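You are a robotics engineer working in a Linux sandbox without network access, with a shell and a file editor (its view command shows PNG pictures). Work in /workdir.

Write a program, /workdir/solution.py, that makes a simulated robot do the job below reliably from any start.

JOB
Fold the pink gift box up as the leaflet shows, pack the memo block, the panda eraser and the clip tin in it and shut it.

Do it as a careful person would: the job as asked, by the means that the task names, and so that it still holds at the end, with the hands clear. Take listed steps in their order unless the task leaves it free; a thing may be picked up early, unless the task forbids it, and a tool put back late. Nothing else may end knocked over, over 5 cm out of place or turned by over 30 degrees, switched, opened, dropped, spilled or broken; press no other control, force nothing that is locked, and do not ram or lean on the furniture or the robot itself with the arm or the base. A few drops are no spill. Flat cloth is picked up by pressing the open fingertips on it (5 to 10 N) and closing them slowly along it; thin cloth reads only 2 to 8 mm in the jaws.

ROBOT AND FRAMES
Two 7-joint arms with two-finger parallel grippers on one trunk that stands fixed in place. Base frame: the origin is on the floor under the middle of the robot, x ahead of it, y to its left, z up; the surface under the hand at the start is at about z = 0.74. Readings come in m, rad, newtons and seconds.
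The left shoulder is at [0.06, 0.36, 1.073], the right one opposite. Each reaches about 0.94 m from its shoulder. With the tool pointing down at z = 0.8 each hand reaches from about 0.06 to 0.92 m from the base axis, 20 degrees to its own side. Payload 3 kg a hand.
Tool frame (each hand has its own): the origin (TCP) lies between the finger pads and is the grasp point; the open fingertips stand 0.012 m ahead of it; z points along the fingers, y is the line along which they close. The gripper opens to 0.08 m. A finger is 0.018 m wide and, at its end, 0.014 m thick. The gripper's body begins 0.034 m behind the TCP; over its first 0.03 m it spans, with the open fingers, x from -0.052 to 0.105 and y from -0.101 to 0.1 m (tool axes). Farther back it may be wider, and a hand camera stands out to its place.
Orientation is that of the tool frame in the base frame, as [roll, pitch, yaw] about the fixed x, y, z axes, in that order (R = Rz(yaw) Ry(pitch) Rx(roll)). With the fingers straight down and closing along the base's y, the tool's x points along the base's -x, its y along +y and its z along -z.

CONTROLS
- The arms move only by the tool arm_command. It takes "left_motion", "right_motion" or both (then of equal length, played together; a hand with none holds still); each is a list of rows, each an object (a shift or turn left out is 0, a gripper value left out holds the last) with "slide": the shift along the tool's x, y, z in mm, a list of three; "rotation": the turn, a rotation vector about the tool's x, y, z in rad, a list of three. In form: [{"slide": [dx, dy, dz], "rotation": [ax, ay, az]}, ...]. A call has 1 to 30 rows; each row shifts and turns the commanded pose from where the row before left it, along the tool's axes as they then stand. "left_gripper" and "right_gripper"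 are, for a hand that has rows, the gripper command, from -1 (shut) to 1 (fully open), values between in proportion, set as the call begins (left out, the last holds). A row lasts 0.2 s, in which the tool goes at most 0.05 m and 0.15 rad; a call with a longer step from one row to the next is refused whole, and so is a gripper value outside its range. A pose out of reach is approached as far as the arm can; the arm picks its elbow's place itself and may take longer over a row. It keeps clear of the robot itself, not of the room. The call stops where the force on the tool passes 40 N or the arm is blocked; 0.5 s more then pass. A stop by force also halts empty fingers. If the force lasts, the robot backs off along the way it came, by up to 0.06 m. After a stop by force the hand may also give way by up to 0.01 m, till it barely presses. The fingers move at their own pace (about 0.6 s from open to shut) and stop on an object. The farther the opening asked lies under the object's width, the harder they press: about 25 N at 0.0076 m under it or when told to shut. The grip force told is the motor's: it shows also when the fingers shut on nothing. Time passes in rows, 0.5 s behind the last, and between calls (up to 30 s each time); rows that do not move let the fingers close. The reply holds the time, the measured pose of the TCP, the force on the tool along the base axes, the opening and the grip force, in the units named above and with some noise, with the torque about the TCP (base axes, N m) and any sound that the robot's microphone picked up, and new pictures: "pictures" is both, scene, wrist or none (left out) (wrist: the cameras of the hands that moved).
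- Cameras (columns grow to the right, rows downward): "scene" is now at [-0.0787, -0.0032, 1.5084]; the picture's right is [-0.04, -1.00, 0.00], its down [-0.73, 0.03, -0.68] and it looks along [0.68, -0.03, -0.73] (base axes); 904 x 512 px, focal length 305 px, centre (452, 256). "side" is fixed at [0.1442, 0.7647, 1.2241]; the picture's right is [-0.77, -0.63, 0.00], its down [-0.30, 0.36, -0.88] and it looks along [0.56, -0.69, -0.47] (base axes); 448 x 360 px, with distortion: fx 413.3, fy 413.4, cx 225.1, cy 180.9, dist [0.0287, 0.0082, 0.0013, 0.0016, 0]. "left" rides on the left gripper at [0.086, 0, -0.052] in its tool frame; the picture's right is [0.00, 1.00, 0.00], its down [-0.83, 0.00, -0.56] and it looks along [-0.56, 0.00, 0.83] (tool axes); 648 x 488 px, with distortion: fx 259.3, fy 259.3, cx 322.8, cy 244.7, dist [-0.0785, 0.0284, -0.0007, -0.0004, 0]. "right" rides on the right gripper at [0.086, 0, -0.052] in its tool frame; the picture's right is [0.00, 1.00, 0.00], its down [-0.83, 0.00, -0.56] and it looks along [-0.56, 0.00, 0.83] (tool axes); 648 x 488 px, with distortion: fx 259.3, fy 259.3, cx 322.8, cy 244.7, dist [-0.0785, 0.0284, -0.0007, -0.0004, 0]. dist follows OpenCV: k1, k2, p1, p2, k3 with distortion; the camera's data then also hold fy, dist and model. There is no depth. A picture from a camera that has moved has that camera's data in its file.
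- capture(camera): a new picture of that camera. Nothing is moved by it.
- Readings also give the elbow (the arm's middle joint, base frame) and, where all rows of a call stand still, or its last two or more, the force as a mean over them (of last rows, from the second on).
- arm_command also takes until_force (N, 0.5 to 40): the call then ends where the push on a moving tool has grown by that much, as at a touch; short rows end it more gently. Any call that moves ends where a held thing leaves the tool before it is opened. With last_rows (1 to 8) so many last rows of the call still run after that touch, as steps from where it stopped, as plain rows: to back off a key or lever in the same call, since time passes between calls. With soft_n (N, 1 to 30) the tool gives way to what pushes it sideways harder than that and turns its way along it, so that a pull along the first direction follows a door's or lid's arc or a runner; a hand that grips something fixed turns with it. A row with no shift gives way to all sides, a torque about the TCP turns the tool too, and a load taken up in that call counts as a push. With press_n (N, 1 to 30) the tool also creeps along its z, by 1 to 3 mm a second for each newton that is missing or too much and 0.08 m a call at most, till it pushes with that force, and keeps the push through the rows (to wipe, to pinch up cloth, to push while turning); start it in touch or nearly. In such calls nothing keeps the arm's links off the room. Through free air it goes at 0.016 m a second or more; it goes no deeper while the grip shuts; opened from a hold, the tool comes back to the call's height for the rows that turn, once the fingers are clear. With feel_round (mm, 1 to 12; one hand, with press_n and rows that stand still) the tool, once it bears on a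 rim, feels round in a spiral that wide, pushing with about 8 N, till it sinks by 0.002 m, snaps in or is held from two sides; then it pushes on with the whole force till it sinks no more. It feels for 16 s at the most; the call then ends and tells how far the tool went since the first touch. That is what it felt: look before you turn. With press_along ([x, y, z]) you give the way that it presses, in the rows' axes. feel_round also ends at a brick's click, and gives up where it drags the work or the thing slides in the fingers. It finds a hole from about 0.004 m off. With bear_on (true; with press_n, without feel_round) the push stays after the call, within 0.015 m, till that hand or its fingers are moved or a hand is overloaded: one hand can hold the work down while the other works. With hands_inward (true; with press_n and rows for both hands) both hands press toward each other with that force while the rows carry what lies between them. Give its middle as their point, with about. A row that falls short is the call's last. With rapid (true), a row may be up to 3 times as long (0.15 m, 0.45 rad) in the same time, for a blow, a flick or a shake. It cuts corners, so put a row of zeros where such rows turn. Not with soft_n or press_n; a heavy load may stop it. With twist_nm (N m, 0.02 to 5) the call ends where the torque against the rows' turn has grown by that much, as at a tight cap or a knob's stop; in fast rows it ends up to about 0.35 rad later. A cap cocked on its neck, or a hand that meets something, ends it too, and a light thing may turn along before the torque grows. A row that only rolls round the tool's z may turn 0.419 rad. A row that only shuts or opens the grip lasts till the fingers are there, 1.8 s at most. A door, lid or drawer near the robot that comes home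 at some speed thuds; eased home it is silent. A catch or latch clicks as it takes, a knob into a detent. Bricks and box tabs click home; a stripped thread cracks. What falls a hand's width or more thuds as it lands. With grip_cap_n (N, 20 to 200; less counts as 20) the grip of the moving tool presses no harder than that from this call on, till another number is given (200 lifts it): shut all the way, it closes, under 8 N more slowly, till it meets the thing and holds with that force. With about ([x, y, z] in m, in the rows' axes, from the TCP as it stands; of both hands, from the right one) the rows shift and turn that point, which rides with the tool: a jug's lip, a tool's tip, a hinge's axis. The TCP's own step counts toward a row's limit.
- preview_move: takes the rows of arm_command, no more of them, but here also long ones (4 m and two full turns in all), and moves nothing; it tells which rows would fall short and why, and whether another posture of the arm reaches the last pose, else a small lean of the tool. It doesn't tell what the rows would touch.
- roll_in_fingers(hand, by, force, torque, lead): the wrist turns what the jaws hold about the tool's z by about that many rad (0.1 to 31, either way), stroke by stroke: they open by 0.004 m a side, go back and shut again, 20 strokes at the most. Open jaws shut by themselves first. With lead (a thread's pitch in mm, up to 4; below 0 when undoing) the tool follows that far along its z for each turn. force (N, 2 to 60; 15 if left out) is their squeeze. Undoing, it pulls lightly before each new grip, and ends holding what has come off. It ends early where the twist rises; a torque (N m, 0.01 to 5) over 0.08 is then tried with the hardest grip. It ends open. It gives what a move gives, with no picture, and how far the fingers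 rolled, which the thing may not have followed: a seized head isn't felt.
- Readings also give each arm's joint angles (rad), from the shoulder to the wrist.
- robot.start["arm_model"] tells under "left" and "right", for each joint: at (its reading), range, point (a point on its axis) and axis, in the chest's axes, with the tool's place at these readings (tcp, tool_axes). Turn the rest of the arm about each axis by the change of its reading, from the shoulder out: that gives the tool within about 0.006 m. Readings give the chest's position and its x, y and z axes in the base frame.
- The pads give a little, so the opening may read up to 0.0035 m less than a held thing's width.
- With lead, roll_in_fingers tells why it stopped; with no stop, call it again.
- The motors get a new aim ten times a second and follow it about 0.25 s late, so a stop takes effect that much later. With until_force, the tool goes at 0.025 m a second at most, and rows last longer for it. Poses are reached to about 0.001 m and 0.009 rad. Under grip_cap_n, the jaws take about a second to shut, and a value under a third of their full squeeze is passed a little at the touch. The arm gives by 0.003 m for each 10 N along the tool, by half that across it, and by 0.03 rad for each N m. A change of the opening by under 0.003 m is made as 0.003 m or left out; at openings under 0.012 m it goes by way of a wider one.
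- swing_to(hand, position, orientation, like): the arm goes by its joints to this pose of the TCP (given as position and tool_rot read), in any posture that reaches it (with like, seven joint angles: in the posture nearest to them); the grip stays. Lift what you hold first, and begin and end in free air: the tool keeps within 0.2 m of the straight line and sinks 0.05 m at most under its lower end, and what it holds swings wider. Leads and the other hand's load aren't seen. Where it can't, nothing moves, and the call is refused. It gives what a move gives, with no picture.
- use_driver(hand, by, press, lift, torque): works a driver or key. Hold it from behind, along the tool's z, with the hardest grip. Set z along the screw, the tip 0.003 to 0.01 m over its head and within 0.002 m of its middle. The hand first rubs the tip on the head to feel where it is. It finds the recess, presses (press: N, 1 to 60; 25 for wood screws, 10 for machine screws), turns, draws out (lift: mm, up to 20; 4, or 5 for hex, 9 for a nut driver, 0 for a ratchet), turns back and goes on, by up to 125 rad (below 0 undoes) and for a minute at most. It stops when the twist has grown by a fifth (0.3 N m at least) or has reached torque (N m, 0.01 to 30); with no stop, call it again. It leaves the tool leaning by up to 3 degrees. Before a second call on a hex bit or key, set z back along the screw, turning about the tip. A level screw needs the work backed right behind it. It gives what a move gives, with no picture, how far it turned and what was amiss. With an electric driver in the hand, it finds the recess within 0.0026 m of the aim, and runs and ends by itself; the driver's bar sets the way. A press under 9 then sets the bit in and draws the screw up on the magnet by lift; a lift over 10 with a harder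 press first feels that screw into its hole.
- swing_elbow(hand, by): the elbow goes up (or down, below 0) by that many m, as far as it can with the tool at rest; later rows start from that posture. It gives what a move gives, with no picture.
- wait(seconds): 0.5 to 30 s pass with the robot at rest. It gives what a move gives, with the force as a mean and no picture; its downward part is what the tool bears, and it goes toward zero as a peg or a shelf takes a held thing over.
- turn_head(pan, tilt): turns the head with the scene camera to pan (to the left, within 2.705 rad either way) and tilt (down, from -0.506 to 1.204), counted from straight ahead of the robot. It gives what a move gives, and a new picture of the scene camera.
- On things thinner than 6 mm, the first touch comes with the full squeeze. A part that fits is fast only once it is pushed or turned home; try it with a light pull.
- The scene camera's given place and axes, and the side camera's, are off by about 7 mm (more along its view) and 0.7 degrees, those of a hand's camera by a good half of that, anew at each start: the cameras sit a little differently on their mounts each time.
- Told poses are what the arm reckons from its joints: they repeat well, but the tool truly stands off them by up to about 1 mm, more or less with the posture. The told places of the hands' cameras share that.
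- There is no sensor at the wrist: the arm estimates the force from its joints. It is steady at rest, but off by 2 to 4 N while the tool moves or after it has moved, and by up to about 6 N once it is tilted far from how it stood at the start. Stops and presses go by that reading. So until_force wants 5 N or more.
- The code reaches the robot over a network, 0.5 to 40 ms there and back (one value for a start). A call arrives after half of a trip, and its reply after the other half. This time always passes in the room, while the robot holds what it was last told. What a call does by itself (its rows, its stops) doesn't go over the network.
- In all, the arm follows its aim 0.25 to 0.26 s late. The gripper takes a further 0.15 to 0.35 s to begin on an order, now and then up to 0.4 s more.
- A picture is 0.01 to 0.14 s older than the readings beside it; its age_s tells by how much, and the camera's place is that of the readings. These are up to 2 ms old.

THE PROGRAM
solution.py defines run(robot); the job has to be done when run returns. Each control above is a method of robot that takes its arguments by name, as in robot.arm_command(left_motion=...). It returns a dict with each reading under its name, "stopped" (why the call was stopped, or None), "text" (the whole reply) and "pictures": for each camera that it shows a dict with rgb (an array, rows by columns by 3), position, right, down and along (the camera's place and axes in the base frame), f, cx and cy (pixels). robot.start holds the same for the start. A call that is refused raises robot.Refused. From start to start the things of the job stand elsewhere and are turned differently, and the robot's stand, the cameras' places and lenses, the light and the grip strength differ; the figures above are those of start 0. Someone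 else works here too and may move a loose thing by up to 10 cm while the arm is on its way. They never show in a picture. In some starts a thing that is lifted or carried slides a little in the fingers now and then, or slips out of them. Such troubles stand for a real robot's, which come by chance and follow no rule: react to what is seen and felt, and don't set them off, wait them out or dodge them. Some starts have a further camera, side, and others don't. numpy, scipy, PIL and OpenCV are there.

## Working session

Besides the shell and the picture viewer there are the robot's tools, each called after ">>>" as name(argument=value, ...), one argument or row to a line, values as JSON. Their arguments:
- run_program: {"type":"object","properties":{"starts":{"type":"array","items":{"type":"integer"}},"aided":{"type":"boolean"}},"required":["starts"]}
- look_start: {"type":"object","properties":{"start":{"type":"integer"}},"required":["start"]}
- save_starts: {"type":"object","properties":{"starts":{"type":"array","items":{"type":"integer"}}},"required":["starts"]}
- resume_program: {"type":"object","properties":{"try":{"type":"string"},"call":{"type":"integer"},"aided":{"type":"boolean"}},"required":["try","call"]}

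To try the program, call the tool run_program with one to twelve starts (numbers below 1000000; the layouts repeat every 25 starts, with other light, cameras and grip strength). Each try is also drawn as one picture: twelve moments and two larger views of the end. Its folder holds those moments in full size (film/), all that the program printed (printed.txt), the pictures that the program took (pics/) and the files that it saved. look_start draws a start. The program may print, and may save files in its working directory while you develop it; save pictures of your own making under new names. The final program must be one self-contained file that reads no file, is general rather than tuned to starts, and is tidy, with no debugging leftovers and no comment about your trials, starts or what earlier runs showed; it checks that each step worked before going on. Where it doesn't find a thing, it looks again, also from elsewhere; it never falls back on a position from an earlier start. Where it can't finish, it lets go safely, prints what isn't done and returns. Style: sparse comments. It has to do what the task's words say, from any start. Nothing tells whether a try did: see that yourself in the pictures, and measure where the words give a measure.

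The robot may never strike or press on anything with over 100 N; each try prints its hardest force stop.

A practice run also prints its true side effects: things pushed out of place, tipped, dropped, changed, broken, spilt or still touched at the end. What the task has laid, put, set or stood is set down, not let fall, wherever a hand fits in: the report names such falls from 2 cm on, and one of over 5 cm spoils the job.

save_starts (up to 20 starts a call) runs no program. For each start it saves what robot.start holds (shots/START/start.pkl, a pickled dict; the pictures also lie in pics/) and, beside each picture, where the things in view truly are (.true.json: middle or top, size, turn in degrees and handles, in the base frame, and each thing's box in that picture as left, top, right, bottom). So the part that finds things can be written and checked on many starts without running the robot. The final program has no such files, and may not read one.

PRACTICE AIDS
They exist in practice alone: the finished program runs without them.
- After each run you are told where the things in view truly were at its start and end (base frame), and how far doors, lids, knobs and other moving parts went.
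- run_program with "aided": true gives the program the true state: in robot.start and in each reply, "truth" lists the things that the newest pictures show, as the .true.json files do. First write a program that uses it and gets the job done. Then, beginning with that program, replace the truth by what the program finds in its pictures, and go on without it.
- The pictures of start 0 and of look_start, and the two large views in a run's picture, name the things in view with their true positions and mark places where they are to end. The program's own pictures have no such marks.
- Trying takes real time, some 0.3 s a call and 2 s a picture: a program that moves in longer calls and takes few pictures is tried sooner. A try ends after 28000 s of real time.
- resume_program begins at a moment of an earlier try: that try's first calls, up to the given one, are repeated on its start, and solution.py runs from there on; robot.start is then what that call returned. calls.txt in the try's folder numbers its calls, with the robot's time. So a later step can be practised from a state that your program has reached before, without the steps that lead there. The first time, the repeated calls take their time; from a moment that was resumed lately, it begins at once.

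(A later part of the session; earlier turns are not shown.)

>>> run_program(
  starts=[12017,230019,3420,45021,560022,6723,78031,890033,9134,102039,21341,432049],
)

```text
start 12017: the program ran to its end; ended at 1171 s after 598 calls; force stops 0; side effects: none; picture: runs/081_start12017/film.png
truly, at the start (base frame, m): pink gift box middle [0.603, 0.114, 0.741], turned 11.0 degrees; memo block middle [0.664, -0.27, 0.753], turned 41.0 degrees; pink gift box inside top [0.602, 0.115, 0.743], turned 11.0 degrees; panda eraser middle [0.614, -0.207, 0.752], turned 32.0 degrees; clip tin middle [0.718, -0.339, 0.753], turned 38.0 degrees; pink gift box back wall middle [0.583, 0.218, 0.741], turned to -0.0 degrees (shut 90.0, open 0.0); pink gift box lid middle [0.565, 0.317, 0.741], turned to 0.0 degrees (shut 90.0, open 0.0); pink gift box left back ear middle [0.469, 0.196, 0.741], turned to 0.0 degrees (shut 90.0, open 0.0); pink gift box right back ear middle [0.697, 0.239, 0.741], turned to 0.0 degrees (shut 90.0, open 0.0); pink gift box left lid wing middle [0.46, 0.301, 0.741], turned to 0.0 degrees (shut 90.0, open 0.0); pink gift box right lid wing middle [0.668, 0.34, 0.741], turned to 0.0 degrees (shut 90.0, open 0.0); pink gift box left side middle [0.489, 0.092, 0.741], turned to 0.0 degrees (shut 90.0, open 0.0); pink gift box right side middle [0.717, 0.135, 0.741], turned to 0.0 degrees (shut 90.0, open 0.0); pink gift box lid flap middle [0.547, 0.412, 0.741], turned to 0.0 degrees (shut 90.0, open 0.0); pink gift box front wall middle [0.622, 0.009, 0.741], turned to -0.0 degrees (shut 90.0, open 0.0); pink gift box left front ear middle [0.508, -0.013, 0.741], turned to -0.0 degrees (shut 90.0, open 0.0)
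truly, at the end (base frame, m): pink gift box middle [0.563, 0.076, 0.741], turned 1.0 degrees; memo block middle [0.599, 0.091, 0.752], turned 0.0 degrees; pink gift box inside top [0.563, 0.078, 0.743], turned 1.0 degrees; panda eraser middle [0.582, 0.039, 0.751], turned 0.0 degrees; clip tin middle [0.523, 0.089, 0.752], turned 36.0 degrees; pink gift box wall top middle [0.564, -0.002, 0.791], turned to 80.7 degrees (shut 90.0, open 0.0); pink gift box front wall middle [0.564, -0.006, 0.766], turned to 89.5 degrees (shut 90.0, open 0.0); pink gift box inner wall middle [0.564, 0.001, 0.767], turned to 98.4 degrees (shut 90.0, open 0.0); pink gift box lid flap middle [0.564, 0.006, 0.764], turned to 84.9 degrees (shut 90.0, open 0.0); pink gift box right front ear middle [0.627, -0.002, 0.766], turned to 89.6 degrees (shut 90.0, open 0.0); pink gift box left front ear middle [0.502, -0.003, 0.766], turned to 89.6 degrees (shut 90.0, open 0.0); pink gift box lid middle [0.563, 0.083, 0.787], turned to 94.9 degrees (shut 90.0, open 0.0); pink gift box left lid wing middle [0.476, 0.08, 0.768], turned to 88.5 degrees (shut 90.0, open 0.0); pink gift box left side middle [0.472, 0.075, 0.766], turned to 89.7 degrees (shut 90.0, open 0.0); pink gift box left back ear middle [0.499, 0.154, 0.766], turned to 89.8 degrees (shut 90.0, open 0.0); pink gift box back wall middle [0.563, 0.159, 0.766], turned to 87.6 degrees (shut 90.0, open 0.0)
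truly, parts that move: pink gift box back wall turns from 90 (shut) to 0 (open) degrees: -0 at the start, -9.6 to 90.5 on the way, 87.6 at the end; pink gift box lid turns from 90 (shut) to 0 (open) degrees: 0 at the start, -0.4 to 94.9 on the way, 94.9 at the end; pink gift box left back ear turns from 90 (shut) to 0 (open) degrees: 0 at the start, -27.3 to 157.1 on the way, 89.8 at the end; pink gift box right back ear turns from 90 (shut) to 0 (open) degrees: 0 at the start, -21.9 to 157.4 on the way, 89.8 at the end; pink gift box left lid wing turns from 90 (shut) to 0 (open) degrees: 0 at the start, 0 to 152.2 on the way, 88.5 at the end; pink gift box right lid wing turns from 90 (shut) to 0 (open) degrees: 0 at the start, 0 to 149.9 on the way, 87.9 at the end; pink gift box left side turns from 90 (shut) to 0 (open) degrees: 0 at the start, 0 to 147.7 on the way, 89.7 at the end; pink gift box right side turns from 90 (shut) to 0 (open) degrees: 0 at the start, 0 to 145.8 on the way, 89.7 at the end
The box is folded, packed and shut.

start 230019: the program ran to its end; ended at 1135 s after 586 calls; force stops 0; side effects: none; picture: runs/081_start230019/film.png
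truly, at the start (base frame, m): pink gift box middle [0.635, 0.186, 0.741], turned 14.0 degrees; memo block middle [0.731, -0.164, 0.753], turned -3.0 degrees; pink gift box inside top [0.634, 0.188, 0.743], turned 14.0 degrees; panda eraser middle [0.739, -0.084, 0.752], turned -12.0 degrees; clip tin middle [0.722, -0.252, 0.753], turned -6.0 degrees; pink gift box left side middle [0.522, 0.159, 0.741], turned to 0.0 degrees (shut 90.0, open 0.0); pink gift box back wall middle [0.609, 0.29, 0.741], turned to -0.0 degrees (shut 90.0, open 0.0); pink gift box left back ear middle [0.497, 0.261, 0.741], turned to 0.0 degrees (shut 90.0, open 0.0); pink gift box front wall middle [0.66, 0.083, 0.741], turned to -0.0 degrees (shut 90.0, open 0.0); blue present tray middle [0.73, -0.172, 0.746], turned -96.0 degrees; pink gift box left front ear middle [0.548, 0.054, 0.741], turned to -0.0 degrees (shut 90.0, open 0.0); pink gift box lid middle [0.585, 0.388, 0.741], turned to 0.0 degrees (shut 90.0, open 0.0); pink gift box right side middle [0.748, 0.214, 0.741], turned to 0.0 degrees (shut 90.0, open 0.0); pink gift box left lid wing middle [0.482, 0.365, 0.741], turned to 0.0 degrees (shut 90.0, open 0.0); pink gift box right back ear middle [0.722, 0.317, 0.741], turned to 0.0 degrees (shut 90.0, open 0.0); pink gift box wall top middle [0.667, 0.056, 0.741], turned to -0.0 degrees (shut 90.0, open 0.0)
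truly, at the end (base frame, m): pink gift box middle [0.561, 0.095, 0.741], turned -1.0 degrees; memo block middle [0.594, 0.109, 0.752], turned -1.0 degrees; pink gift box inside top [0.561, 0.097, 0.743], turned -1.0 degrees; panda eraser middle [0.577, 0.059, 0.751], turned -1.0 degrees; clip tin middle [0.522, 0.109, 0.752], turned -31.0 degrees; pink gift box wall top middle [0.559, 0.017, 0.791], turned to 80.1 degrees (shut 90.0, open 0.0); pink gift box front wall middle [0.559, 0.014, 0.766], turned to 89.5 degrees (shut 90.0, open 0.0); pink gift box inner wall middle [0.559, 0.021, 0.768], turned to 99.2 degrees (shut 90.0, open 0.0); pink gift box lid flap middle [0.559, 0.025, 0.765], turned to 85.1 degrees (shut 90.0, open 0.0); pink gift box right front ear middle [0.622, 0.016, 0.766], turned to 89.6 degrees (shut 90.0, open 0.0); pink gift box left front ear middle [0.497, 0.018, 0.766], turned to 89.6 degrees (shut 90.0, open 0.0); pink gift box lid middle [0.561, 0.102, 0.788], turned to 94.3 degrees (shut 90.0, open 0.0); pink gift box left lid wing middle [0.474, 0.102, 0.769], turned to 90.1 degrees (shut 90.0, open 0.0); pink gift box left side middle [0.469, 0.097, 0.766], turned to 89.5 degrees (shut 90.0, open 0.0); pink gift box left back ear middle [0.498, 0.175, 0.766], turned to 89.8 degrees (shut 90.0, open 0.0); pink gift box back wall middle [0.562, 0.178, 0.766], turned to 87.6 degrees (shut 90.0, open 0.0)
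truly, parts that move: pink gift box left side turns from 90 (shut) to 0 (open) degrees: 0 at the start, 0 to 146 on the way, 89.5 at the end; pink gift box back wall turns from 90 (shut) to 0 (open) degrees: -0 at the start, -5.4 to 90.5 on the way, 87.6 at the end; pink gift box left back ear turns from 90 (shut) to 0 (open) degrees: 0 at the start, -22.7 to 157.3 on the way, 89.8 at the end; pink gift box front wall turns from 90 (shut) to 0 (open) degrees: -0 at the start, -1.8 to 91.8 on the way, 89.5 at the end; pink gift box left front ear turns from 90 (shut) to 0 (open) degrees: -0 at the start, -22.3 to 158.9 on the way, 89.6 at the end; pink gift box lid turns from 90 (shut) to 0 (open) degrees: 0 at the start, -0.4 to 94.3 on the way, 94.3 at the end; pink gift box right side turns from 90 (shut) to 0 (open) degrees: 0 at the start, 0 to 145.8 on the way, 89.5 at the end; pink gift box left lid wing turns from 90 (shut) to 0 (open) degrees: 0 at the start, 0 to 155.6 on the way, 90.1 at the end
The box is folded, packed and shut.

start 3420: the program ran to its end; ended at 1179 s after 612 calls; force stops 0; side effects: none; picture: runs/081_start3420/film.png
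truly, at the start (base frame, m): pink gift box middle [0.603, 0.234, 0.741], turned 3.0 degrees; memo block middle [0.542, -0.084, 0.753], turned 78.0 degrees; pink gift box inside top [0.603, 0.236, 0.743], turned 3.0 degrees; panda eraser middle [0.465, -0.064, 0.752], turned 69.0 degrees; clip tin middle [0.627, -0.107, 0.753], turned 75.0 degrees; pink gift box back wall middle [0.598, 0.341, 0.741], turned to -0.0 degrees (shut 90.0, open 0.0); pink gift box right back ear middle [0.714, 0.346, 0.741], turned to 0.0 degrees (shut 90.0, open 0.0); pink gift box right side middle [0.719, 0.24, 0.741], turned to 0.0 degrees (shut 90.0, open 0.0); pink gift box lid middle [0.593, 0.442, 0.741], turned to 0.0 degrees (shut 90.0, open 0.0); pink gift box left back ear middle [0.482, 0.335, 0.741], turned to 0.0 degrees (shut 90.0, open 0.0); pink gift box left side middle [0.487, 0.229, 0.741], turned to 0.0 degrees (shut 90.0, open 0.0); pink gift box right lid wing middle [0.699, 0.45, 0.741], turned to 0.0 degrees (shut 90.0, open 0.0); pink gift box left lid wing middle [0.487, 0.44, 0.741], turned to 0.0 degrees (shut 90.0, open 0.0); pink gift box front wall middle [0.608, 0.128, 0.741], turned to -0.0 degrees (shut 90.0, open 0.0); pink gift box right front ear middle [0.724, 0.133, 0.741], turned to -0.0 degrees (shut 90.0, open 0.0); pink gift box wall top middle [0.61, 0.1, 0.741], turned to -0.0 degrees (shut 90.0, open 0.0)
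truly, at the end (base frame, m): pink gift box middle [0.564, 0.135, 0.741], turned 0.0 degrees; memo block middle [0.599, 0.151, 0.752], turned 91.0 degrees; pink gift box inside top [0.564, 0.137, 0.743], turned 0.0 degrees; panda eraser middle [0.582, 0.1, 0.751], turned 178.0 degrees; clip tin middle [0.526, 0.15, 0.752], turned 52.0 degrees; pink gift box wall top middle [0.565, 0.057, 0.791], turned to 80.5 degrees (shut 90.0, open 0.0); blue present tray middle [0.55, -0.086, 0.746], turned -15.0 degrees; pink gift box front wall middle [0.565, 0.054, 0.766], turned to 89.5 degrees (shut 90.0, open 0.0); pink gift box inner wall middle [0.565, 0.061, 0.768], turned to 98.6 degrees (shut 90.0, open 0.0); pink gift box lid flap middle [0.565, 0.065, 0.765], turned to 85.4 degrees (shut 90.0, open 0.0); pink gift box left front ear middle [0.502, 0.057, 0.766], turned to 89.6 degrees (shut 90.0, open 0.0); pink gift box right front ear middle [0.627, 0.057, 0.766], turned to 89.6 degrees (shut 90.0, open 0.0); pink gift box lid middle [0.564, 0.142, 0.788], turned to 94.3 degrees (shut 90.0, open 0.0); pink gift box left lid wing middle [0.477, 0.139, 0.769], turned to 88.1 degrees (shut 90.0, open 0.0); pink gift box left side middle [0.472, 0.135, 0.766], turned to 89.6 degrees (shut 90.0, open 0.0); pink gift box left back ear middle [0.5, 0.213, 0.766], turned to 89.8 degrees (shut 90.0, open 0.0)
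truly, parts that move: pink gift box back wall turns from 90 (shut) to 0 (open) degrees: -0 at the start, -4.9 to 90.5 on the way, 87.6 at the end; pink gift box right back ear turns from 90 (shut) to 0 (open) degrees: 0 at the start, -23.7 to 157.2 on the way, 89.8 at the end; pink gift box right side turns from 90 (shut) to 0 (open) degrees: 0 at the start, 0 to 146.5 on the way, 89.6 at the end; pink gift box lid turns from 90 (shut) to 0 (open) degrees: 0 at the start, -0.2 to 94.3 on the way, 94.3 at the end; pink gift box left back ear turns from 90 (shut) to 0 (open) degrees: 0 at the start, -22.8 to 157.5 on the way, 89.8 at the end; pink gift box left side turns from 90 (shut) to 0 (open) degrees: 0 at the start, 0 to 146.1 on the way, 89.6 at the end; pink gift box right lid wing turns from 90 (shut) to 0 (open) degrees: 0 at the start, 0 to 150.9 on the way, 87.9 at the end; pink gift box left lid wing turns from 90 (shut) to 0 (open) degrees: 0 at the start, 0 to 151.5 on the way, 88.1 at the end
The box is folded, packed and shut.

start 45021: the program ran to its end; ended at 844 s after 442 calls; force stops 1, the hardest at 40 N; side effects: none; picture: runs/081_start45021/film.png
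truly, at the start (base frame, m): pink gift box middle [0.71, 0.21, 0.741], turned -13.0 degrees; memo block middle [0.741, -0.066, 0.753], turned 99.0 degrees; pink gift box inside top [0.71, 0.212, 0.743], turned -13.0 degrees; panda eraser middle [0.662, -0.074, 0.752], turned 90.0 degrees; clip tin middle [0.829, -0.057, 0.753], turned 96.0 degrees; pink gift box left side middle [0.596, 0.236, 0.741], turned to 0.0 degrees (shut 90.0, open 0.0); pink gift box left back ear middle [0.62, 0.339, 0.741], turned to 0.0 degrees (shut 90.0, open 0.0); pink gift box left front ear middle [0.573, 0.131, 0.741], turned to -0.0 degrees (shut 90.0, open 0.0); pink gift box back wall middle [0.733, 0.314, 0.741], turned to -0.0 degrees (shut 90.0, open 0.0); pink gift box left lid wing middle [0.653, 0.439, 0.741], turned to 0.0 degrees (shut 90.0, open 0.0); pink gift box front wall middle [0.686, 0.106, 0.741], turned to -0.0 degrees (shut 90.0, open 0.0); pink gift box wall top middle [0.68, 0.079, 0.741], turned to -0.0 degrees (shut 90.0, open 0.0); pink gift box lid middle [0.755, 0.412, 0.741], turned to 0.0 degrees (shut 90.0, open 0.0); pink gift box inner wall middle [0.674, 0.052, 0.741], turned to 0.0 degrees (shut 90.0, open 0.0); blue present tray middle [0.749, -0.065, 0.746], turned 6.0 degrees; pink gift box right side middle [0.823, 0.184, 0.741], turned to 0.0 degrees (shut 90.0, open 0.0)
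truly, at the end (base frame, m): pink gift box middle [0.578, 0.137, 0.741], turned 1.0 degrees; memo block middle [0.741, -0.066, 0.753], turned 99.0 degrees; pink gift box inside top [0.578, 0.139, 0.743], turned 1.0 degrees; panda eraser middle [0.662, -0.074, 0.752], turned 90.0 degrees; clip tin middle [0.829, -0.057, 0.753], turned 96.0 degrees; pink gift box lid flap middle [0.574, 0.431, 0.776], turned to 49.2 degrees (shut 90.0, open 0.0); pink gift box right back ear middle [0.641, 0.215, 0.767], turned to 90.9 degrees (shut 90.0, open 0.0); pink gift box right lid wing middle [0.663, 0.346, 0.771], turned to 88.1 degrees (shut 90.0, open 0.0); pink gift box lid middle [0.575, 0.344, 0.752], turned to 3.1 degrees (shut 90.0, open 0.0); pink gift box left back ear middle [0.512, 0.214, 0.767], turned to 90.9 degrees (shut 90.0, open 0.0); pink gift box back wall middle [0.576, 0.243, 0.743], turned to 2.9 degrees (shut 90.0, open 0.0); pink gift box left lid wing middle [0.487, 0.344, 0.771], turned to 87.7 degrees (shut 90.0, open 0.0); pink gift box right side middle [0.67, 0.138, 0.766], turned to 88.8 degrees (shut 90.0, open 0.0); pink gift box left side middle [0.486, 0.136, 0.766], turned to 88.8 degrees (shut 90.0, open 0.0); pink gift box wall top middle [0.579, 0.058, 0.791], turned to 81.2 degrees (shut 90.0, open 0.0); pink gift box inner wall middle [0.578, 0.062, 0.767], turned to 97.9 degrees (shut 90.0, open 0.0)
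truly, parts that move: pink gift box left side turns from 90 (shut) to 0 (open) degrees: 0 at the start, -0.1 to 146.7 on the way, 88.8 at the end; pink gift box left back ear turns from 90 (shut) to 0 (open) degrees: 0 at the start, -24.5 to 157.1 on the way, 90.9 at the end; pink gift box left front ear turns from 90 (shut) to 0 (open) degrees: -0 at the start, -24.2 to 157.3 on the way, 89.6 at the end; pink gift box back wall turns from 90 (shut) to 0 (open) degrees: -0 at the start, -5.8 to 35.5 on the way, 2.9 at the end; pink gift box left lid wing turns from 90 (shut) to 0 (open) degrees: 0 at the start, -2.2 to 151 on the way, 87.7 at the end; pink gift box front wall turns from 90 (shut) to 0 (open) degrees: -0 at the start, -0.9 to 91.8 on the way, 89.5 at the end; pink gift box wall top turns from 90 (shut) to 0 (open) degrees: -0 at the start, -0.4 to 98.4 on the way, 81.2 at the end; pink gift box lid turns from 90 (shut) to 0 (open) degrees: 0 at the start, -0.2 to 19.2 on the way, 3.1 at the end
Stopped: the box won't slide. Not done: the wings, the packing, shutting the lid.

start 560022: the program ran to its end; ended at 1075 s after 549 calls; force stops 0; side effects: none; picture: runs/081_start560022/film.png
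truly, at the start (base frame, m): pink gift box middle [0.589, 0.139, 0.741], turned 22.0 degrees; memo block middle [0.543, -0.221, 0.753], turned 6.0 degrees; pink gift box inside top [0.588, 0.141, 0.743], turned 22.0 degrees; panda eraser middle [0.539, -0.141, 0.752], turned -3.0 degrees; clip tin middle [0.549, -0.308, 0.753], turned 3.0 degrees; pink gift box back wall middle [0.549, 0.238, 0.741], turned to -0.0 degrees (shut 90.0, open 0.0); blue present tray middle [0.544, -0.229, 0.746], turned -87.0 degrees; pink gift box left back ear middle [0.442, 0.195, 0.741], turned to 0.0 degrees (shut 90.0, open 0.0); pink gift box lid middle [0.512, 0.332, 0.741], turned to 0.0 degrees (shut 90.0, open 0.0); pink gift box left side middle [0.481, 0.096, 0.741], turned to 0.0 degrees (shut 90.0, open 0.0); pink gift box left lid wing middle [0.412, 0.296, 0.741], turned to 0.0 degrees (shut 90.0, open 0.0); pink gift box right back ear middle [0.657, 0.28, 0.741], turned to 0.0 degrees (shut 90.0, open 0.0); pink gift box right lid wing middle [0.609, 0.374, 0.741], turned to 0.0 degrees (shut 90.0, open 0.0); pink gift box right side middle [0.697, 0.182, 0.741], turned to 0.0 degrees (shut 90.0, open 0.0); pink gift box lid flap middle [0.476, 0.422, 0.741], turned to 0.0 degrees (shut 90.0, open 0.0); pink gift box front wall middle [0.628, 0.041, 0.741], turned to -0.0 degrees (shut 90.0, open 0.0)
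truly, at the end (base frame, m): pink gift box middle [0.563, 0.068, 0.741], turned -1.0 degrees; memo block middle [0.599, 0.081, 0.752], turned -1.0 degrees; pink gift box inside top [0.563, 0.069, 0.743], turned -1.0 degrees; panda eraser middle [0.581, 0.03, 0.751], turned -1.0 degrees; clip tin middle [0.528, 0.082, 0.752], turned -45.0 degrees; pink gift box wall top middle [0.562, -0.011, 0.791], turned to 81.0 degrees (shut 90.0, open 0.0); pink gift box front wall middle [0.562, -0.014, 0.766], turned to 89.5 degrees (shut 90.0, open 0.0); pink gift box inner wall middle [0.562, -0.007, 0.767], turned to 98.2 degrees (shut 90.0, open 0.0); pink gift box lid flap middle [0.562, -0.003, 0.764], turned to 84.7 degrees (shut 90.0, open 0.0); pink gift box right front ear middle [0.624, -0.012, 0.766], turned to 89.6 degrees (shut 90.0, open 0.0); pink gift box left front ear middle [0.499, -0.01, 0.766], turned to 89.6 degrees (shut 90.0, open 0.0); blue present tray middle [0.544, -0.229, 0.746], turned -87.0 degrees; pink gift box lid middle [0.563, 0.075, 0.787], turned to 94.9 degrees (shut 90.0, open 0.0); pink gift box left lid wing middle [0.475, 0.073, 0.768], turned to 87.9 degrees (shut 90.0, open 0.0); pink gift box left side middle [0.471, 0.069, 0.766], turned to 89.7 degrees (shut 90.0, open 0.0); pink gift box left back ear middle [0.499, 0.147, 0.766], turned to 89.7 degrees (shut 90.0, open 0.0)
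truly, parts that move: pink gift box back wall turns from 90 (shut) to 0 (open) degrees: -0 at the start, -7.2 to 90.6 on the way, 87.6 at the end; pink gift box left back ear turns from 90 (shut) to 0 (open) degrees: 0 at the start, -29.3 to 158 on the way, 89.7 at the end; pink gift box lid turns from 90 (shut) to 0 (open) degrees: 0 at the start, -0.2 to 94.9 on the way, 94.9 at the end; pink gift box left side turns from 90 (shut) to 0 (open) degrees: 0 at the start, 0 to 148.7 on the way, 89.7 at the end; pink gift box left lid wing turns from 90 (shut) to 0 (open) degrees: 0 at the start, 0 to 146.6 on the way, 87.9 at the end; pink gift box right back ear turns from 90 (shut) to 0 (open) degrees: 0 at the start, -22.3 to 158.4 on the way, 89.7 at the end; pink gift box right lid wing turns from 90 (shut) to 0 (open) degrees: 0 at the start, 0 to 148.8 on the way, 87.9 at the end; pink gift box right side turns from 90 (shut) to 0 (open) degrees: 0 at the start, 0 to 145.9 on the way, 89.7 at the end
The box is folded, packed and shut.

start 6723: the program ran to its end; ended at 1107 s after 562 calls; force stops 1, the hardest at 40 N; side effects: none; picture: runs/081_start6723/film.png
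truly, at the start (base frame, m): pink gift box middle [0.714, 0.175, 0.741], turned 25.0 degrees; memo block middle [0.73, -0.17, 0.753], turned -26.0 degrees; pink gift box inside top [0.713, 0.176, 0.743], turned 25.0 degrees; panda eraser middle [0.769, -0.1, 0.752], turned -35.0 degrees; clip tin middle [0.687, -0.246, 0.753], turned -29.0 degrees; pink gift box left back ear middle [0.564, 0.221, 0.741], turned to 0.0 degrees (shut 90.0, open 0.0); pink gift box left side middle [0.609, 0.125, 0.741], turned to 0.0 degrees (shut 90.0, open 0.0); pink gift box left lid wing middle [0.528, 0.32, 0.741], turned to 0.0 degrees (shut 90.0, open 0.0); pink gift box back wall middle [0.669, 0.271, 0.741], turned to -0.0 degrees (shut 90.0, open 0.0); pink gift box lid middle [0.625, 0.362, 0.741], turned to -0.0 degrees (shut 90.0, open 0.0); pink gift box left front ear middle [0.655, 0.028, 0.741], turned to -0.0 degrees (shut 90.0, open 0.0); pink gift box front wall middle [0.759, 0.079, 0.741], turned to -0.0 degrees (shut 90.0, open 0.0); pink gift box lid flap middle [0.584, 0.45, 0.741], turned to 0.0 degrees (shut 90.0, open 0.0); blue present tray middle [0.726, -0.177, 0.746], turned -119.0 degrees; pink gift box wall top middle [0.771, 0.054, 0.741], turned to -0.0 degrees (shut 90.0, open 0.0); pink gift box right back ear middle [0.774, 0.32, 0.741], turned to 0.0 degrees (shut 90.0, open 0.0)
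truly, at the end (base frame, m): pink gift box middle [0.659, 0.101, 0.741], turned 0.0 degrees; memo block middle [0.692, 0.115, 0.752], turned -1.0 degrees; pink gift box inside top [0.659, 0.103, 0.743], turned 0.0 degrees; panda eraser middle [0.677, 0.063, 0.751], turned -1.0 degrees; clip tin middle [0.623, 0.115, 0.752], turned -42.0 degrees; pink gift box wall top middle [0.658, 0.022, 0.791], turned to 81.3 degrees (shut 90.0, open 0.0); pink gift box front wall middle [0.658, 0.019, 0.766], turned to 89.5 degrees (shut 90.0, open 0.0); pink gift box inner wall middle [0.658, 0.026, 0.767], turned to 97.9 degrees (shut 90.0, open 0.0); pink gift box lid flap middle [0.658, 0.031, 0.764], turned to 84.7 degrees (shut 90.0, open 0.0); pink gift box right front ear middle [0.72, 0.022, 0.766], turned to 89.6 degrees (shut 90.0, open 0.0); pink gift box left front ear middle [0.596, 0.023, 0.766], turned to 89.6 degrees (shut 90.0, open 0.0); blue present tray middle [0.726, -0.177, 0.746], turned -119.0 degrees; pink gift box lid middle [0.659, 0.108, 0.787], turned to 94.9 degrees (shut 90.0, open 0.0); pink gift box left lid wing middle [0.571, 0.106, 0.768], turned to 88.6 degrees (shut 90.0, open 0.0); pink gift box left side middle [0.567, 0.102, 0.766], turned to 89.7 degrees (shut 90.0, open 0.0); pink gift box left back ear middle [0.595, 0.18, 0.766], turned to 89.7 degrees (shut 90.0, open 0.0)
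truly, parts that move: pink gift box left back ear turns from 90 (shut) to 0 (open) degrees: 0 at the start, -24.7 to 157.5 on the way, 89.7 at the end; pink gift box left side turns from 90 (shut) to 0 (open) degrees: 0 at the start, 0 to 146.8 on the way, 89.7 at the end; pink gift box left lid wing turns from 90 (shut) to 0 (open) degrees: 0 at the start, -1.6 to 152.5 on the way, 88.6 at the end; pink gift box back wall turns from 90 (shut) to 0 (open) degrees: -0 at the start, -9.8 to 90.5 on the way, 87.6 at the end; pink gift box lid turns from 90 (shut) to 0 (open) degrees: -0 at the start, -2.2 to 94.9 on the way, 94.9 at the end; pink gift box left front ear turns from 90 (shut) to 0 (open) degrees: -0 at the start, -24.3 to 156.7 on the way, 89.6 at the end; pink gift box front wall turns from 90 (shut) to 0 (open) degrees: -0 at the start, -2.5 to 91.7 on the way, 89.5 at the end; pink gift box lid flap turns from 90 (shut) to 0 (open) degrees: 0 at the start, 0 to 96 on the way, 84.7 at the end
The box is folded, packed and shut.

start 78031: the program ran to its end; ended at 1053 s after 561 calls; force stops 2, the hardest at 40 N; side effects: none; picture: runs/081_start78031/film.png
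truly, at the start (base frame, m): pink gift box middle [0.614, 0.086, 0.741], turned -1.0 degrees; memo block middle [0.656, -0.286, 0.753], turned 160.0 degrees; pink gift box inside top [0.614, 0.088, 0.743], turned -1.0 degrees; panda eraser middle [0.624, -0.36, 0.752], turned 151.0 degrees; clip tin middle [0.691, -0.206, 0.753], turned 157.0 degrees; pink gift box left back ear middle [0.499, 0.194, 0.741], turned to 0.0 degrees (shut 90.0, open 0.0); pink gift box back wall middle [0.615, 0.193, 0.741], turned to -0.0 degrees (shut 90.0, open 0.0); pink gift box left side middle [0.498, 0.088, 0.741], turned to 0.0 degrees (shut 90.0, open 0.0); pink gift box left lid wing middle [0.511, 0.298, 0.741], turned to 0.0 degrees (shut 90.0, open 0.0); blue present tray middle [0.659, -0.279, 0.746], turned 67.0 degrees; pink gift box lid middle [0.616, 0.294, 0.741], turned to 0.0 degrees (shut 90.0, open 0.0); pink gift box right back ear middle [0.731, 0.191, 0.741], turned to 0.0 degrees (shut 90.0, open 0.0); pink gift box left front ear middle [0.496, -0.02, 0.741], turned to -0.0 degrees (shut 90.0, open 0.0); pink gift box front wall middle [0.613, -0.02, 0.741], turned to -0.0 degrees (shut 90.0, open 0.0); pink gift box right side middle [0.73, 0.085, 0.741], turned to 0.0 degrees (shut 90.0, open 0.0); pink gift box right lid wing middle [0.722, 0.296, 0.741], turned to 0.0 degrees (shut 90.0, open 0.0)
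truly, at the end (base frame, m): pink gift box middle [0.565, 0.076, 0.741], turned 2.0 degrees; memo block middle [0.601, 0.09, 0.752], turned 92.0 degrees; pink gift box inside top [0.565, 0.078, 0.743], turned 2.0 degrees; panda eraser middle [0.585, 0.042, 0.751], turned -178.0 degrees; clip tin middle [0.527, 0.088, 0.752], turned 138.0 degrees; pink gift box wall top middle [0.568, -0.002, 0.791], turned to 81.8 degrees (shut 90.0, open 0.0); pink gift box front wall middle [0.568, -0.006, 0.766], turned to 89.5 degrees (shut 90.0, open 0.0); pink gift box inner wall middle [0.568, 0.001, 0.767], turned to 97.3 degrees (shut 90.0, open 0.0); pink gift box lid flap middle [0.567, 0.006, 0.764], turned to 84.8 degrees (shut 90.0, open 0.0); pink gift box right front ear middle [0.63, 0.0, 0.766], turned to 89.6 degrees (shut 90.0, open 0.0); pink gift box left front ear middle [0.505, -0.004, 0.766], turned to 89.6 degrees (shut 90.0, open 0.0); pink gift box lid middle [0.565, 0.083, 0.787], turned to 94.9 degrees (shut 90.0, open 0.0); pink gift box left lid wing middle [0.479, 0.078, 0.768], turned to 92.7 degrees (shut 90.0, open 0.0); pink gift box left side middle [0.474, 0.073, 0.766], turned to 89.6 degrees (shut 90.0, open 0.0); pink gift box left back ear middle [0.499, 0.153, 0.766], turned to 89.6 degrees (shut 90.0, open 0.0); pink gift box back wall middle [0.563, 0.159, 0.766], turned to 87.6 degrees (shut 90.0, open 0.0)
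truly, parts that move: pink gift box left back ear turns from 90 (shut) to 0 (open) degrees: 0 at the start, -22.3 to 157.5 on the way, 89.6 at the end; pink gift box back wall turns from 90 (shut) to 0 (open) degrees: -0 at the start, -5.3 to 90.5 on the way, 87.6 at the end; pink gift box left side turns from 90 (shut) to 0 (open) degrees: 0 at the start, 0 to 145.8 on the way, 89.6 at the end; pink gift box left lid wing turns from 90 (shut) to 0 (open) degrees: 0 at the start, 0 to 160 on the way, 92.7 at the end; pink gift box lid turns from 90 (shut) to 0 (open) degrees: 0 at the start, -2.5 to 94.9 on the way, 94.9 at the end; pink gift box right back ear turns from 90 (shut) to 0 (open) degrees: 0 at the start, -19.6 to 158.3 on the way, 89.7 at the end; pink gift box left front ear turns from 90 (shut) to 0 (open) degrees: -0 at the start, -22 to 155.1 on the way, 89.6 at the end; pink gift box front wall turns from 90 (shut) to 0 (open) degrees: -0 at the start, -1.6 to 91.7 on the way, 89.5 at the end
The box is folded, packed and shut.

start 890033: the program ran to its end; ended at 1050 s after 537 calls; force stops 1, the hardest at 40 N; side effects: none; picture: runs/081_start890033/film.png
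truly, at the start (base frame, m): pink gift box middle [0.676, 0.068, 0.741], turned 8.0 degrees; memo block middle [0.599, -0.284, 0.753], turned 32.0 degrees; pink gift box inside top [0.676, 0.07, 0.743], turned 8.0 degrees; panda eraser middle [0.56, -0.214, 0.752], turned 23.0 degrees; clip tin middle [0.642, -0.361, 0.753], turned 29.0 degrees; pink gift box left back ear middle [0.546, 0.156, 0.741], turned to 0.0 degrees (shut 90.0, open 0.0); pink gift box left side middle [0.561, 0.051, 0.741], turned to 0.0 degrees (shut 90.0, open 0.0); pink gift box back wall middle [0.661, 0.173, 0.741], turned to -0.0 degrees (shut 90.0, open 0.0); pink gift box left lid wing middle [0.541, 0.261, 0.741], turned to 0.0 degrees (shut 90.0, open 0.0); pink gift box lid middle [0.646, 0.273, 0.741], turned to 0.0 degrees (shut 90.0, open 0.0); pink gift box left front ear middle [0.577, -0.055, 0.741], turned to -0.0 degrees (shut 90.0, open 0.0); pink gift box front wall middle [0.692, -0.037, 0.741], turned to -0.0 degrees (shut 90.0, open 0.0); pink gift box right back ear middle [0.776, 0.189, 0.741], turned to 0.0 degrees (shut 90.0, open 0.0); pink gift box wall top middle [0.696, -0.065, 0.741], turned to -0.0 degrees (shut 90.0, open 0.0); pink gift box right side middle [0.791, 0.085, 0.741], turned to 0.0 degrees (shut 90.0, open 0.0); blue present tray middle [0.603, -0.291, 0.746], turned -61.0 degrees
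truly, at the end (base frame, m): pink gift box middle [0.557, 0.069, 0.741], turned 0.0 degrees; memo block middle [0.592, 0.084, 0.752], turned -1.0 degrees; pink gift box inside top [0.557, 0.071, 0.743], turned 0.0 degrees; panda eraser middle [0.574, 0.033, 0.751], turned -1.0 degrees; clip tin middle [0.523, 0.085, 0.752], turned 37.0 degrees; pink gift box wall top middle [0.556, -0.009, 0.791], turned to 77.0 degrees (shut 90.0, open 0.0); pink gift box front wall middle [0.556, -0.013, 0.766], turned to 89.6 degrees (shut 90.0, open 0.0); pink gift box inner wall middle [0.556, -0.005, 0.768], turned to 101.9 degrees (shut 90.0, open 0.0); pink gift box lid flap middle [0.556, -0.001, 0.764], turned to 84.9 degrees (shut 90.0, open 0.0); pink gift box right front ear middle [0.619, -0.01, 0.766], turned to 89.6 degrees (shut 90.0, open 0.0); pink gift box left front ear middle [0.494, -0.009, 0.766], turned to 89.6 degrees (shut 90.0, open 0.0); pink gift box lid middle [0.557, 0.076, 0.787], turned to 94.8 degrees (shut 90.0, open 0.0); pink gift box left lid wing middle [0.47, 0.075, 0.768], turned to 89.1 degrees (shut 90.0, open 0.0); pink gift box left side middle [0.465, 0.07, 0.766], turned to 89.7 degrees (shut 90.0, open 0.0); pink gift box left back ear middle [0.493, 0.148, 0.766], turned to 89.9 degrees (shut 90.0, open 0.0); blue present tray middle [0.603, -0.291, 0.746], turned -60.0 degrees
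truly, parts that move: pink gift box left back ear turns from 90 (shut) to 0 (open) degrees: 0 at the start, -23 to 156.5 on the way, 89.9 at the end; pink gift box left side turns from 90 (shut) to 0 (open) degrees: 0 at the start, -0.2 to 146.2 on the way, 89.7 at the end; pink gift box back wall turns from 90 (shut) to 0 (open) degrees: -0 at the start, -10.4 to 90.5 on the way, 87.6 at the end; pink gift box left lid wing turns from 90 (shut) to 0 (open) degrees: 0 at the start, -0.1 to 153.2 on the way, 89.1 at the end; pink gift box lid turns from 90 (shut) to 0 (open) degrees: 0 at the start, -2.2 to 94.8 on the way, 94.8 at the end; pink gift box left front ear turns from 90 (shut) to 0 (open) degrees: -0 at the start, -22.7 to 157.4 on the way, 89.6 at the end; pink gift box front wall turns from 90 (shut) to 0 (open) degrees: -0 at the start, -1.3 to 91.7 on the way, 89.6 at the end; pink gift box right back ear turns from 90 (shut) to 0 (open) degrees: 0 at the start, -22.7 to 157.7 on the way, 89.9 at the end
The box is folded, packed and shut.

start 9134: the program ran to its end; ended at 1125 s after 580 calls; force stops 1, the hardest at 44 N; side effects: none; picture: runs/081_start9134/film.png
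truly, at the start (base frame, m): pink gift box middle [0.707, 0.237, 0.741], turned -5.0 degrees; memo block middle [0.682, -0.129, 0.753], turned -43.0 degrees; pink gift box inside top [0.707, 0.238, 0.743], turned -5.0 degrees; panda eraser middle [0.74, -0.073, 0.752], turned -52.0 degrees; clip tin middle [0.619, -0.19, 0.753], turned -46.0 degrees; pink gift box left side middle [0.591, 0.246, 0.741], turned to 0.0 degrees (shut 90.0, open 0.0); pink gift box left back ear middle [0.6, 0.352, 0.741], turned to 0.0 degrees (shut 90.0, open 0.0); pink gift box back wall middle [0.715, 0.342, 0.741], turned to -0.0 degrees (shut 90.0, open 0.0); pink gift box left front ear middle [0.582, 0.139, 0.741], turned to -0.0 degrees (shut 90.0, open 0.0); pink gift box left lid wing middle [0.619, 0.455, 0.741], turned to 0.0 degrees (shut 90.0, open 0.0); pink gift box front wall middle [0.698, 0.131, 0.741], turned to -0.0 degrees (shut 90.0, open 0.0); pink gift box lid middle [0.724, 0.443, 0.741], turned to 0.0 degrees (shut 90.0, open 0.0); pink gift box wall top middle [0.696, 0.103, 0.741], turned to -0.0 degrees (shut 90.0, open 0.0); pink gift box right side middle [0.822, 0.227, 0.741], turned to 0.0 degrees (shut 90.0, open 0.0); pink gift box right back ear middle [0.831, 0.332, 0.741], turned to 0.0 degrees (shut 90.0, open 0.0); pink gift box inner wall middle [0.693, 0.076, 0.741], turned to -0.0 degrees (shut 90.0, open 0.0)
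truly, at the end (base frame, m): pink gift box middle [0.611, 0.132, 0.741], turned -1.0 degrees; memo block middle [0.647, 0.146, 0.752], turned -91.0 degrees; pink gift box inside top [0.611, 0.134, 0.743], turned -1.0 degrees; panda eraser middle [0.629, 0.095, 0.751], turned 0.0 degrees; clip tin middle [0.575, 0.147, 0.752], turned -69.0 degrees; pink gift box wall top middle [0.61, 0.054, 0.791], turned to 79.7 degrees (shut 90.0, open 0.0); pink gift box front wall middle [0.61, 0.051, 0.766], turned to 89.5 degrees (shut 90.0, open 0.0); pink gift box inner wall middle [0.61, 0.058, 0.768], turned to 99.4 degrees (shut 90.0, open 0.0); pink gift box lid flap middle [0.61, 0.062, 0.765], turned to 85.4 degrees (shut 90.0, open 0.0); pink gift box left front ear middle [0.548, 0.055, 0.766], turned to 89.6 degrees (shut 90.0, open 0.0); pink gift box right front ear middle [0.672, 0.053, 0.766], turned to 89.6 degrees (shut 90.0, open 0.0); blue present tray middle [0.676, -0.134, 0.746], turned -136.0 degrees; pink gift box lid middle [0.611, 0.14, 0.788], turned to 94.3 degrees (shut 90.0, open 0.0); pink gift box left lid wing middle [0.524, 0.138, 0.769], turned to 89.2 degrees (shut 90.0, open 0.0); pink gift box left side middle [0.52, 0.134, 0.766], turned to 89.5 degrees (shut 90.0, open 0.0); pink gift box left back ear middle [0.548, 0.212, 0.766], turned to 89.8 degrees (shut 90.0, open 0.0)
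truly, parts that move: pink gift box left side turns from 90 (shut) to 0 (open) degrees: 0 at the start, -0.1 to 146.9 on the way, 89.5 at the end; pink gift box left back ear turns from 90 (shut) to 0 (open) degrees: 0 at the start, -25.1 to 157.3 on the way, 89.8 at the end; pink gift box back wall turns from 90 (shut) to 0 (open) degrees: -0 at the start, -9.1 to 90.5 on the way, 87.6 at the end; pink gift box left front ear turns from 90 (shut) to 0 (open) degrees: -0 at the start, -24.8 to 156.8 on the way, 89.6 at the end; pink gift box left lid wing turns from 90 (shut) to 0 (open) degrees: 0 at the start, 0 to 153.4 on the way, 89.2 at the end; pink gift box front wall turns from 90 (shut) to 0 (open) degrees: -0 at the start, -2 to 91.7 on the way, 89.5 at the end; pink gift box lid turns from 90 (shut) to 0 (open) degrees: 0 at the start, -2.2 to 94.3 on the way, 94.3 at the end; pink gift box wall top turns from 90 (shut) to 0 (open) degrees: -0 at the start, -0.5 to 97.9 on the way, 79.7 at the end
The box is folded, packed and shut.

start 102039: the program ran to its end; ended at 992 s after 497 calls; force stops 0; side effects: none; picture: runs/081_start102039/film.png
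truly, at the start (base frame, m): pink gift box middle [0.647, 0.138, 0.741], turned -6.0 degrees; memo block middle [0.646, -0.229, 0.753], turned -176.0 degrees; pink gift box inside top [0.648, 0.14, 0.743], turned -6.0 degrees; panda eraser middle [0.648, -0.309, 0.752], turned 175.0 degrees; clip tin middle [0.644, -0.141, 0.753], turned -179.0 degrees; pink gift box left side middle [0.532, 0.149, 0.741], turned to 0.0 degrees (shut 90.0, open 0.0); pink gift box back wall middle [0.658, 0.244, 0.741], turned to -0.0 degrees (shut 90.0, open 0.0); pink gift box left back ear middle [0.542, 0.254, 0.741], turned to 0.0 degrees (shut 90.0, open 0.0); pink gift box front wall middle [0.637, 0.032, 0.741], turned to -0.0 degrees (shut 90.0, open 0.0); pink gift box left front ear middle [0.522, 0.042, 0.741], turned to -0.0 degrees (shut 90.0, open 0.0); pink gift box right side middle [0.763, 0.127, 0.741], turned to 0.0 degrees (shut 90.0, open 0.0); pink gift box wall top middle [0.634, 0.005, 0.741], turned to -0.0 degrees (shut 90.0, open 0.0); pink gift box right back ear middle [0.773, 0.232, 0.741], turned to 0.0 degrees (shut 90.0, open 0.0); pink gift box lid middle [0.667, 0.344, 0.741], turned to 0.0 degrees (shut 90.0, open 0.0); pink gift box left lid wing middle [0.562, 0.358, 0.741], turned to 0.0 degrees (shut 90.0, open 0.0); pink gift box inner wall middle [0.632, -0.023, 0.741], turned to 0.0 degrees (shut 90.0, open 0.0)
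truly, at the end (base frame, m): pink gift box middle [0.607, 0.077, 0.741], turned 1.0 degrees; memo block middle [0.642, 0.091, 0.752], turned -179.0 degrees; pink gift box inside top [0.607, 0.079, 0.743], turned 1.0 degrees; panda eraser middle [0.627, 0.042, 0.751], turned 176.0 degrees; clip tin middle [0.571, 0.09, 0.752], turned 144.0 degrees; pink gift box wall top middle [0.609, -0.001, 0.791], turned to 80.6 degrees (shut 90.0, open 0.0); pink gift box front wall middle [0.609, -0.005, 0.766], turned to 89.5 degrees (shut 90.0, open 0.0); pink gift box inner wall middle [0.608, 0.002, 0.767], turned to 98.4 degrees (shut 90.0, open 0.0); pink gift box lid flap middle [0.608, 0.007, 0.765], turned to 85.4 degrees (shut 90.0, open 0.0); pink gift box left front ear middle [0.546, -0.002, 0.766], turned to 89.6 degrees (shut 90.0, open 0.0); pink gift box right front ear middle [0.671, 0.0, 0.766], turned to 89.6 degrees (shut 90.0, open 0.0); blue present tray middle [0.646, -0.221, 0.746], turned 91.0 degrees; pink gift box lid middle [0.607, 0.084, 0.788], turned to 94.3 degrees (shut 90.0, open 0.0); pink gift box left lid wing middle [0.52, 0.08, 0.769], turned to 88.8 degrees (shut 90.0, open 0.0); pink gift box left side middle [0.516, 0.075, 0.766], turned to 89.5 degrees (shut 90.0, open 0.0); pink gift box left back ear middle [0.542, 0.154, 0.766], turned to 89.8 degrees (shut 90.0, open 0.0)
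truly, parts that move: pink gift box left side turns from 90 (shut) to 0 (open) degrees: 0 at the start, -0.1 to 146.5 on the way, 89.5 at the end; pink gift box back wall turns from 90 (shut) to 0 (open) degrees: -0 at the start, -5.7 to 90.5 on the way, 87.6 at the end; pink gift box left back ear turns from 90 (shut) to 0 (open) degrees: 0 at the start, -24.1 to 156.8 on the way, 89.8 at the end; pink gift box front wall turns from 90 (shut) to 0 (open) degrees: -0 at the start, -1.5 to 91.8 on the way, 89.5 at the end; pink gift box left front ear turns from 90 (shut) to 0 (open) degrees: -0 at the start, -23.8 to 156.4 on the way, 89.6 at the end; pink gift box right side turns from 90 (shut) to 0 (open) degrees: 0 at the start, 0 to 144.9 on the way, 89.5 at the end; pink gift box wall top turns from 90 (shut) to 0 (open) degrees: -0 at the start, -0.4 to 98.3 on the way, 80.6 at the end; pink gift box right back ear turns from 90 (shut) to 0 (open) degrees: 0 at the start, -19.6 to 157 on the way, 89.8 at the end
The box is folded, packed and shut.

start 21341: the program ran to its end; ended at 1108 s after 561 calls; force stops 1, the hardest at 46 N; side effects: none; picture: runs/081_start21341/film.png
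truly, at the start (base frame, m): pink gift box middle [0.675, 0.045, 0.741], turned 33.0 degrees; memo block middle [0.702, -0.246, 0.753], turned 97.0 degrees; pink gift box inside top [0.674, 0.046, 0.743], turned 33.0 degrees; panda eraser middle [0.622, -0.252, 0.752], turned 88.0 degrees; clip tin middle [0.79, -0.239, 0.753], turned 94.0 degrees; pink gift box left back ear middle [0.52, 0.069, 0.741], turned to 0.0 degrees (shut 90.0, open 0.0); pink gift box left lid wing middle [0.471, 0.163, 0.741], turned to 0.0 degrees (shut 90.0, open 0.0); pink gift box left side middle [0.577, -0.019, 0.741], turned to 0.0 degrees (shut 90.0, open 0.0); pink gift box back wall middle [0.616, 0.133, 0.741], turned to -0.0 degrees (shut 90.0, open 0.0); pink gift box lid middle [0.561, 0.218, 0.741], turned to -0.0 degrees (shut 90.0, open 0.0); pink gift box lid flap middle [0.508, 0.299, 0.741], turned to 0.0 degrees (shut 90.0, open 0.0); pink gift box left front ear middle [0.636, -0.109, 0.741], turned to -0.0 degrees (shut 90.0, open 0.0); blue present tray middle [0.71, -0.245, 0.746], turned 4.0 degrees; pink gift box right back ear middle [0.714, 0.197, 0.741], turned to 0.0 degrees (shut 90.0, open 0.0); pink gift box right lid wing middle [0.648, 0.279, 0.741], turned to 0.0 degrees (shut 90.0, open 0.0); pink gift box front wall middle [0.733, -0.044, 0.741], turned to -0.0 degrees (shut 90.0, open 0.0)
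truly, at the end (base frame, m): pink gift box middle [0.608, 0.077, 0.741], turned 1.0 degrees; memo block middle [0.642, 0.091, 0.752], turned 91.0 degrees; pink gift box inside top [0.608, 0.079, 0.743], turned 1.0 degrees; panda eraser middle [0.626, 0.043, 0.751], turned 180.0 degrees; clip tin middle [0.568, 0.091, 0.752], turned 56.0 degrees; pink gift box wall top middle [0.609, -0.001, 0.791], turned to 80.1 degrees (shut 90.0, open 0.0); pink gift box front wall middle [0.61, -0.004, 0.766], turned to 89.5 degrees (shut 90.0, open 0.0); pink gift box inner wall middle [0.609, 0.003, 0.768], turned to 99.0 degrees (shut 90.0, open 0.0); pink gift box lid flap middle [0.609, 0.007, 0.765], turned to 85.4 degrees (shut 90.0, open 0.0); pink gift box left front ear middle [0.547, -0.002, 0.766], turned to 89.6 degrees (shut 90.0, open 0.0); pink gift box right front ear middle [0.672, 0.0, 0.766], turned to 89.6 degrees (shut 90.0, open 0.0); pink gift box lid middle [0.608, 0.084, 0.788], turned to 94.3 degrees (shut 90.0, open 0.0); pink gift box left lid wing middle [0.52, 0.08, 0.769], turned to 87.9 degrees (shut 90.0, open 0.0); blue present tray middle [0.71, -0.245, 0.746], turned 4.0 degrees; pink gift box left side middle [0.516, 0.076, 0.766], turned to 89.5 degrees (shut 90.0, open 0.0); pink gift box left back ear middle [0.542, 0.154, 0.766], turned to 89.8 degrees (shut 90.0, open 0.0)
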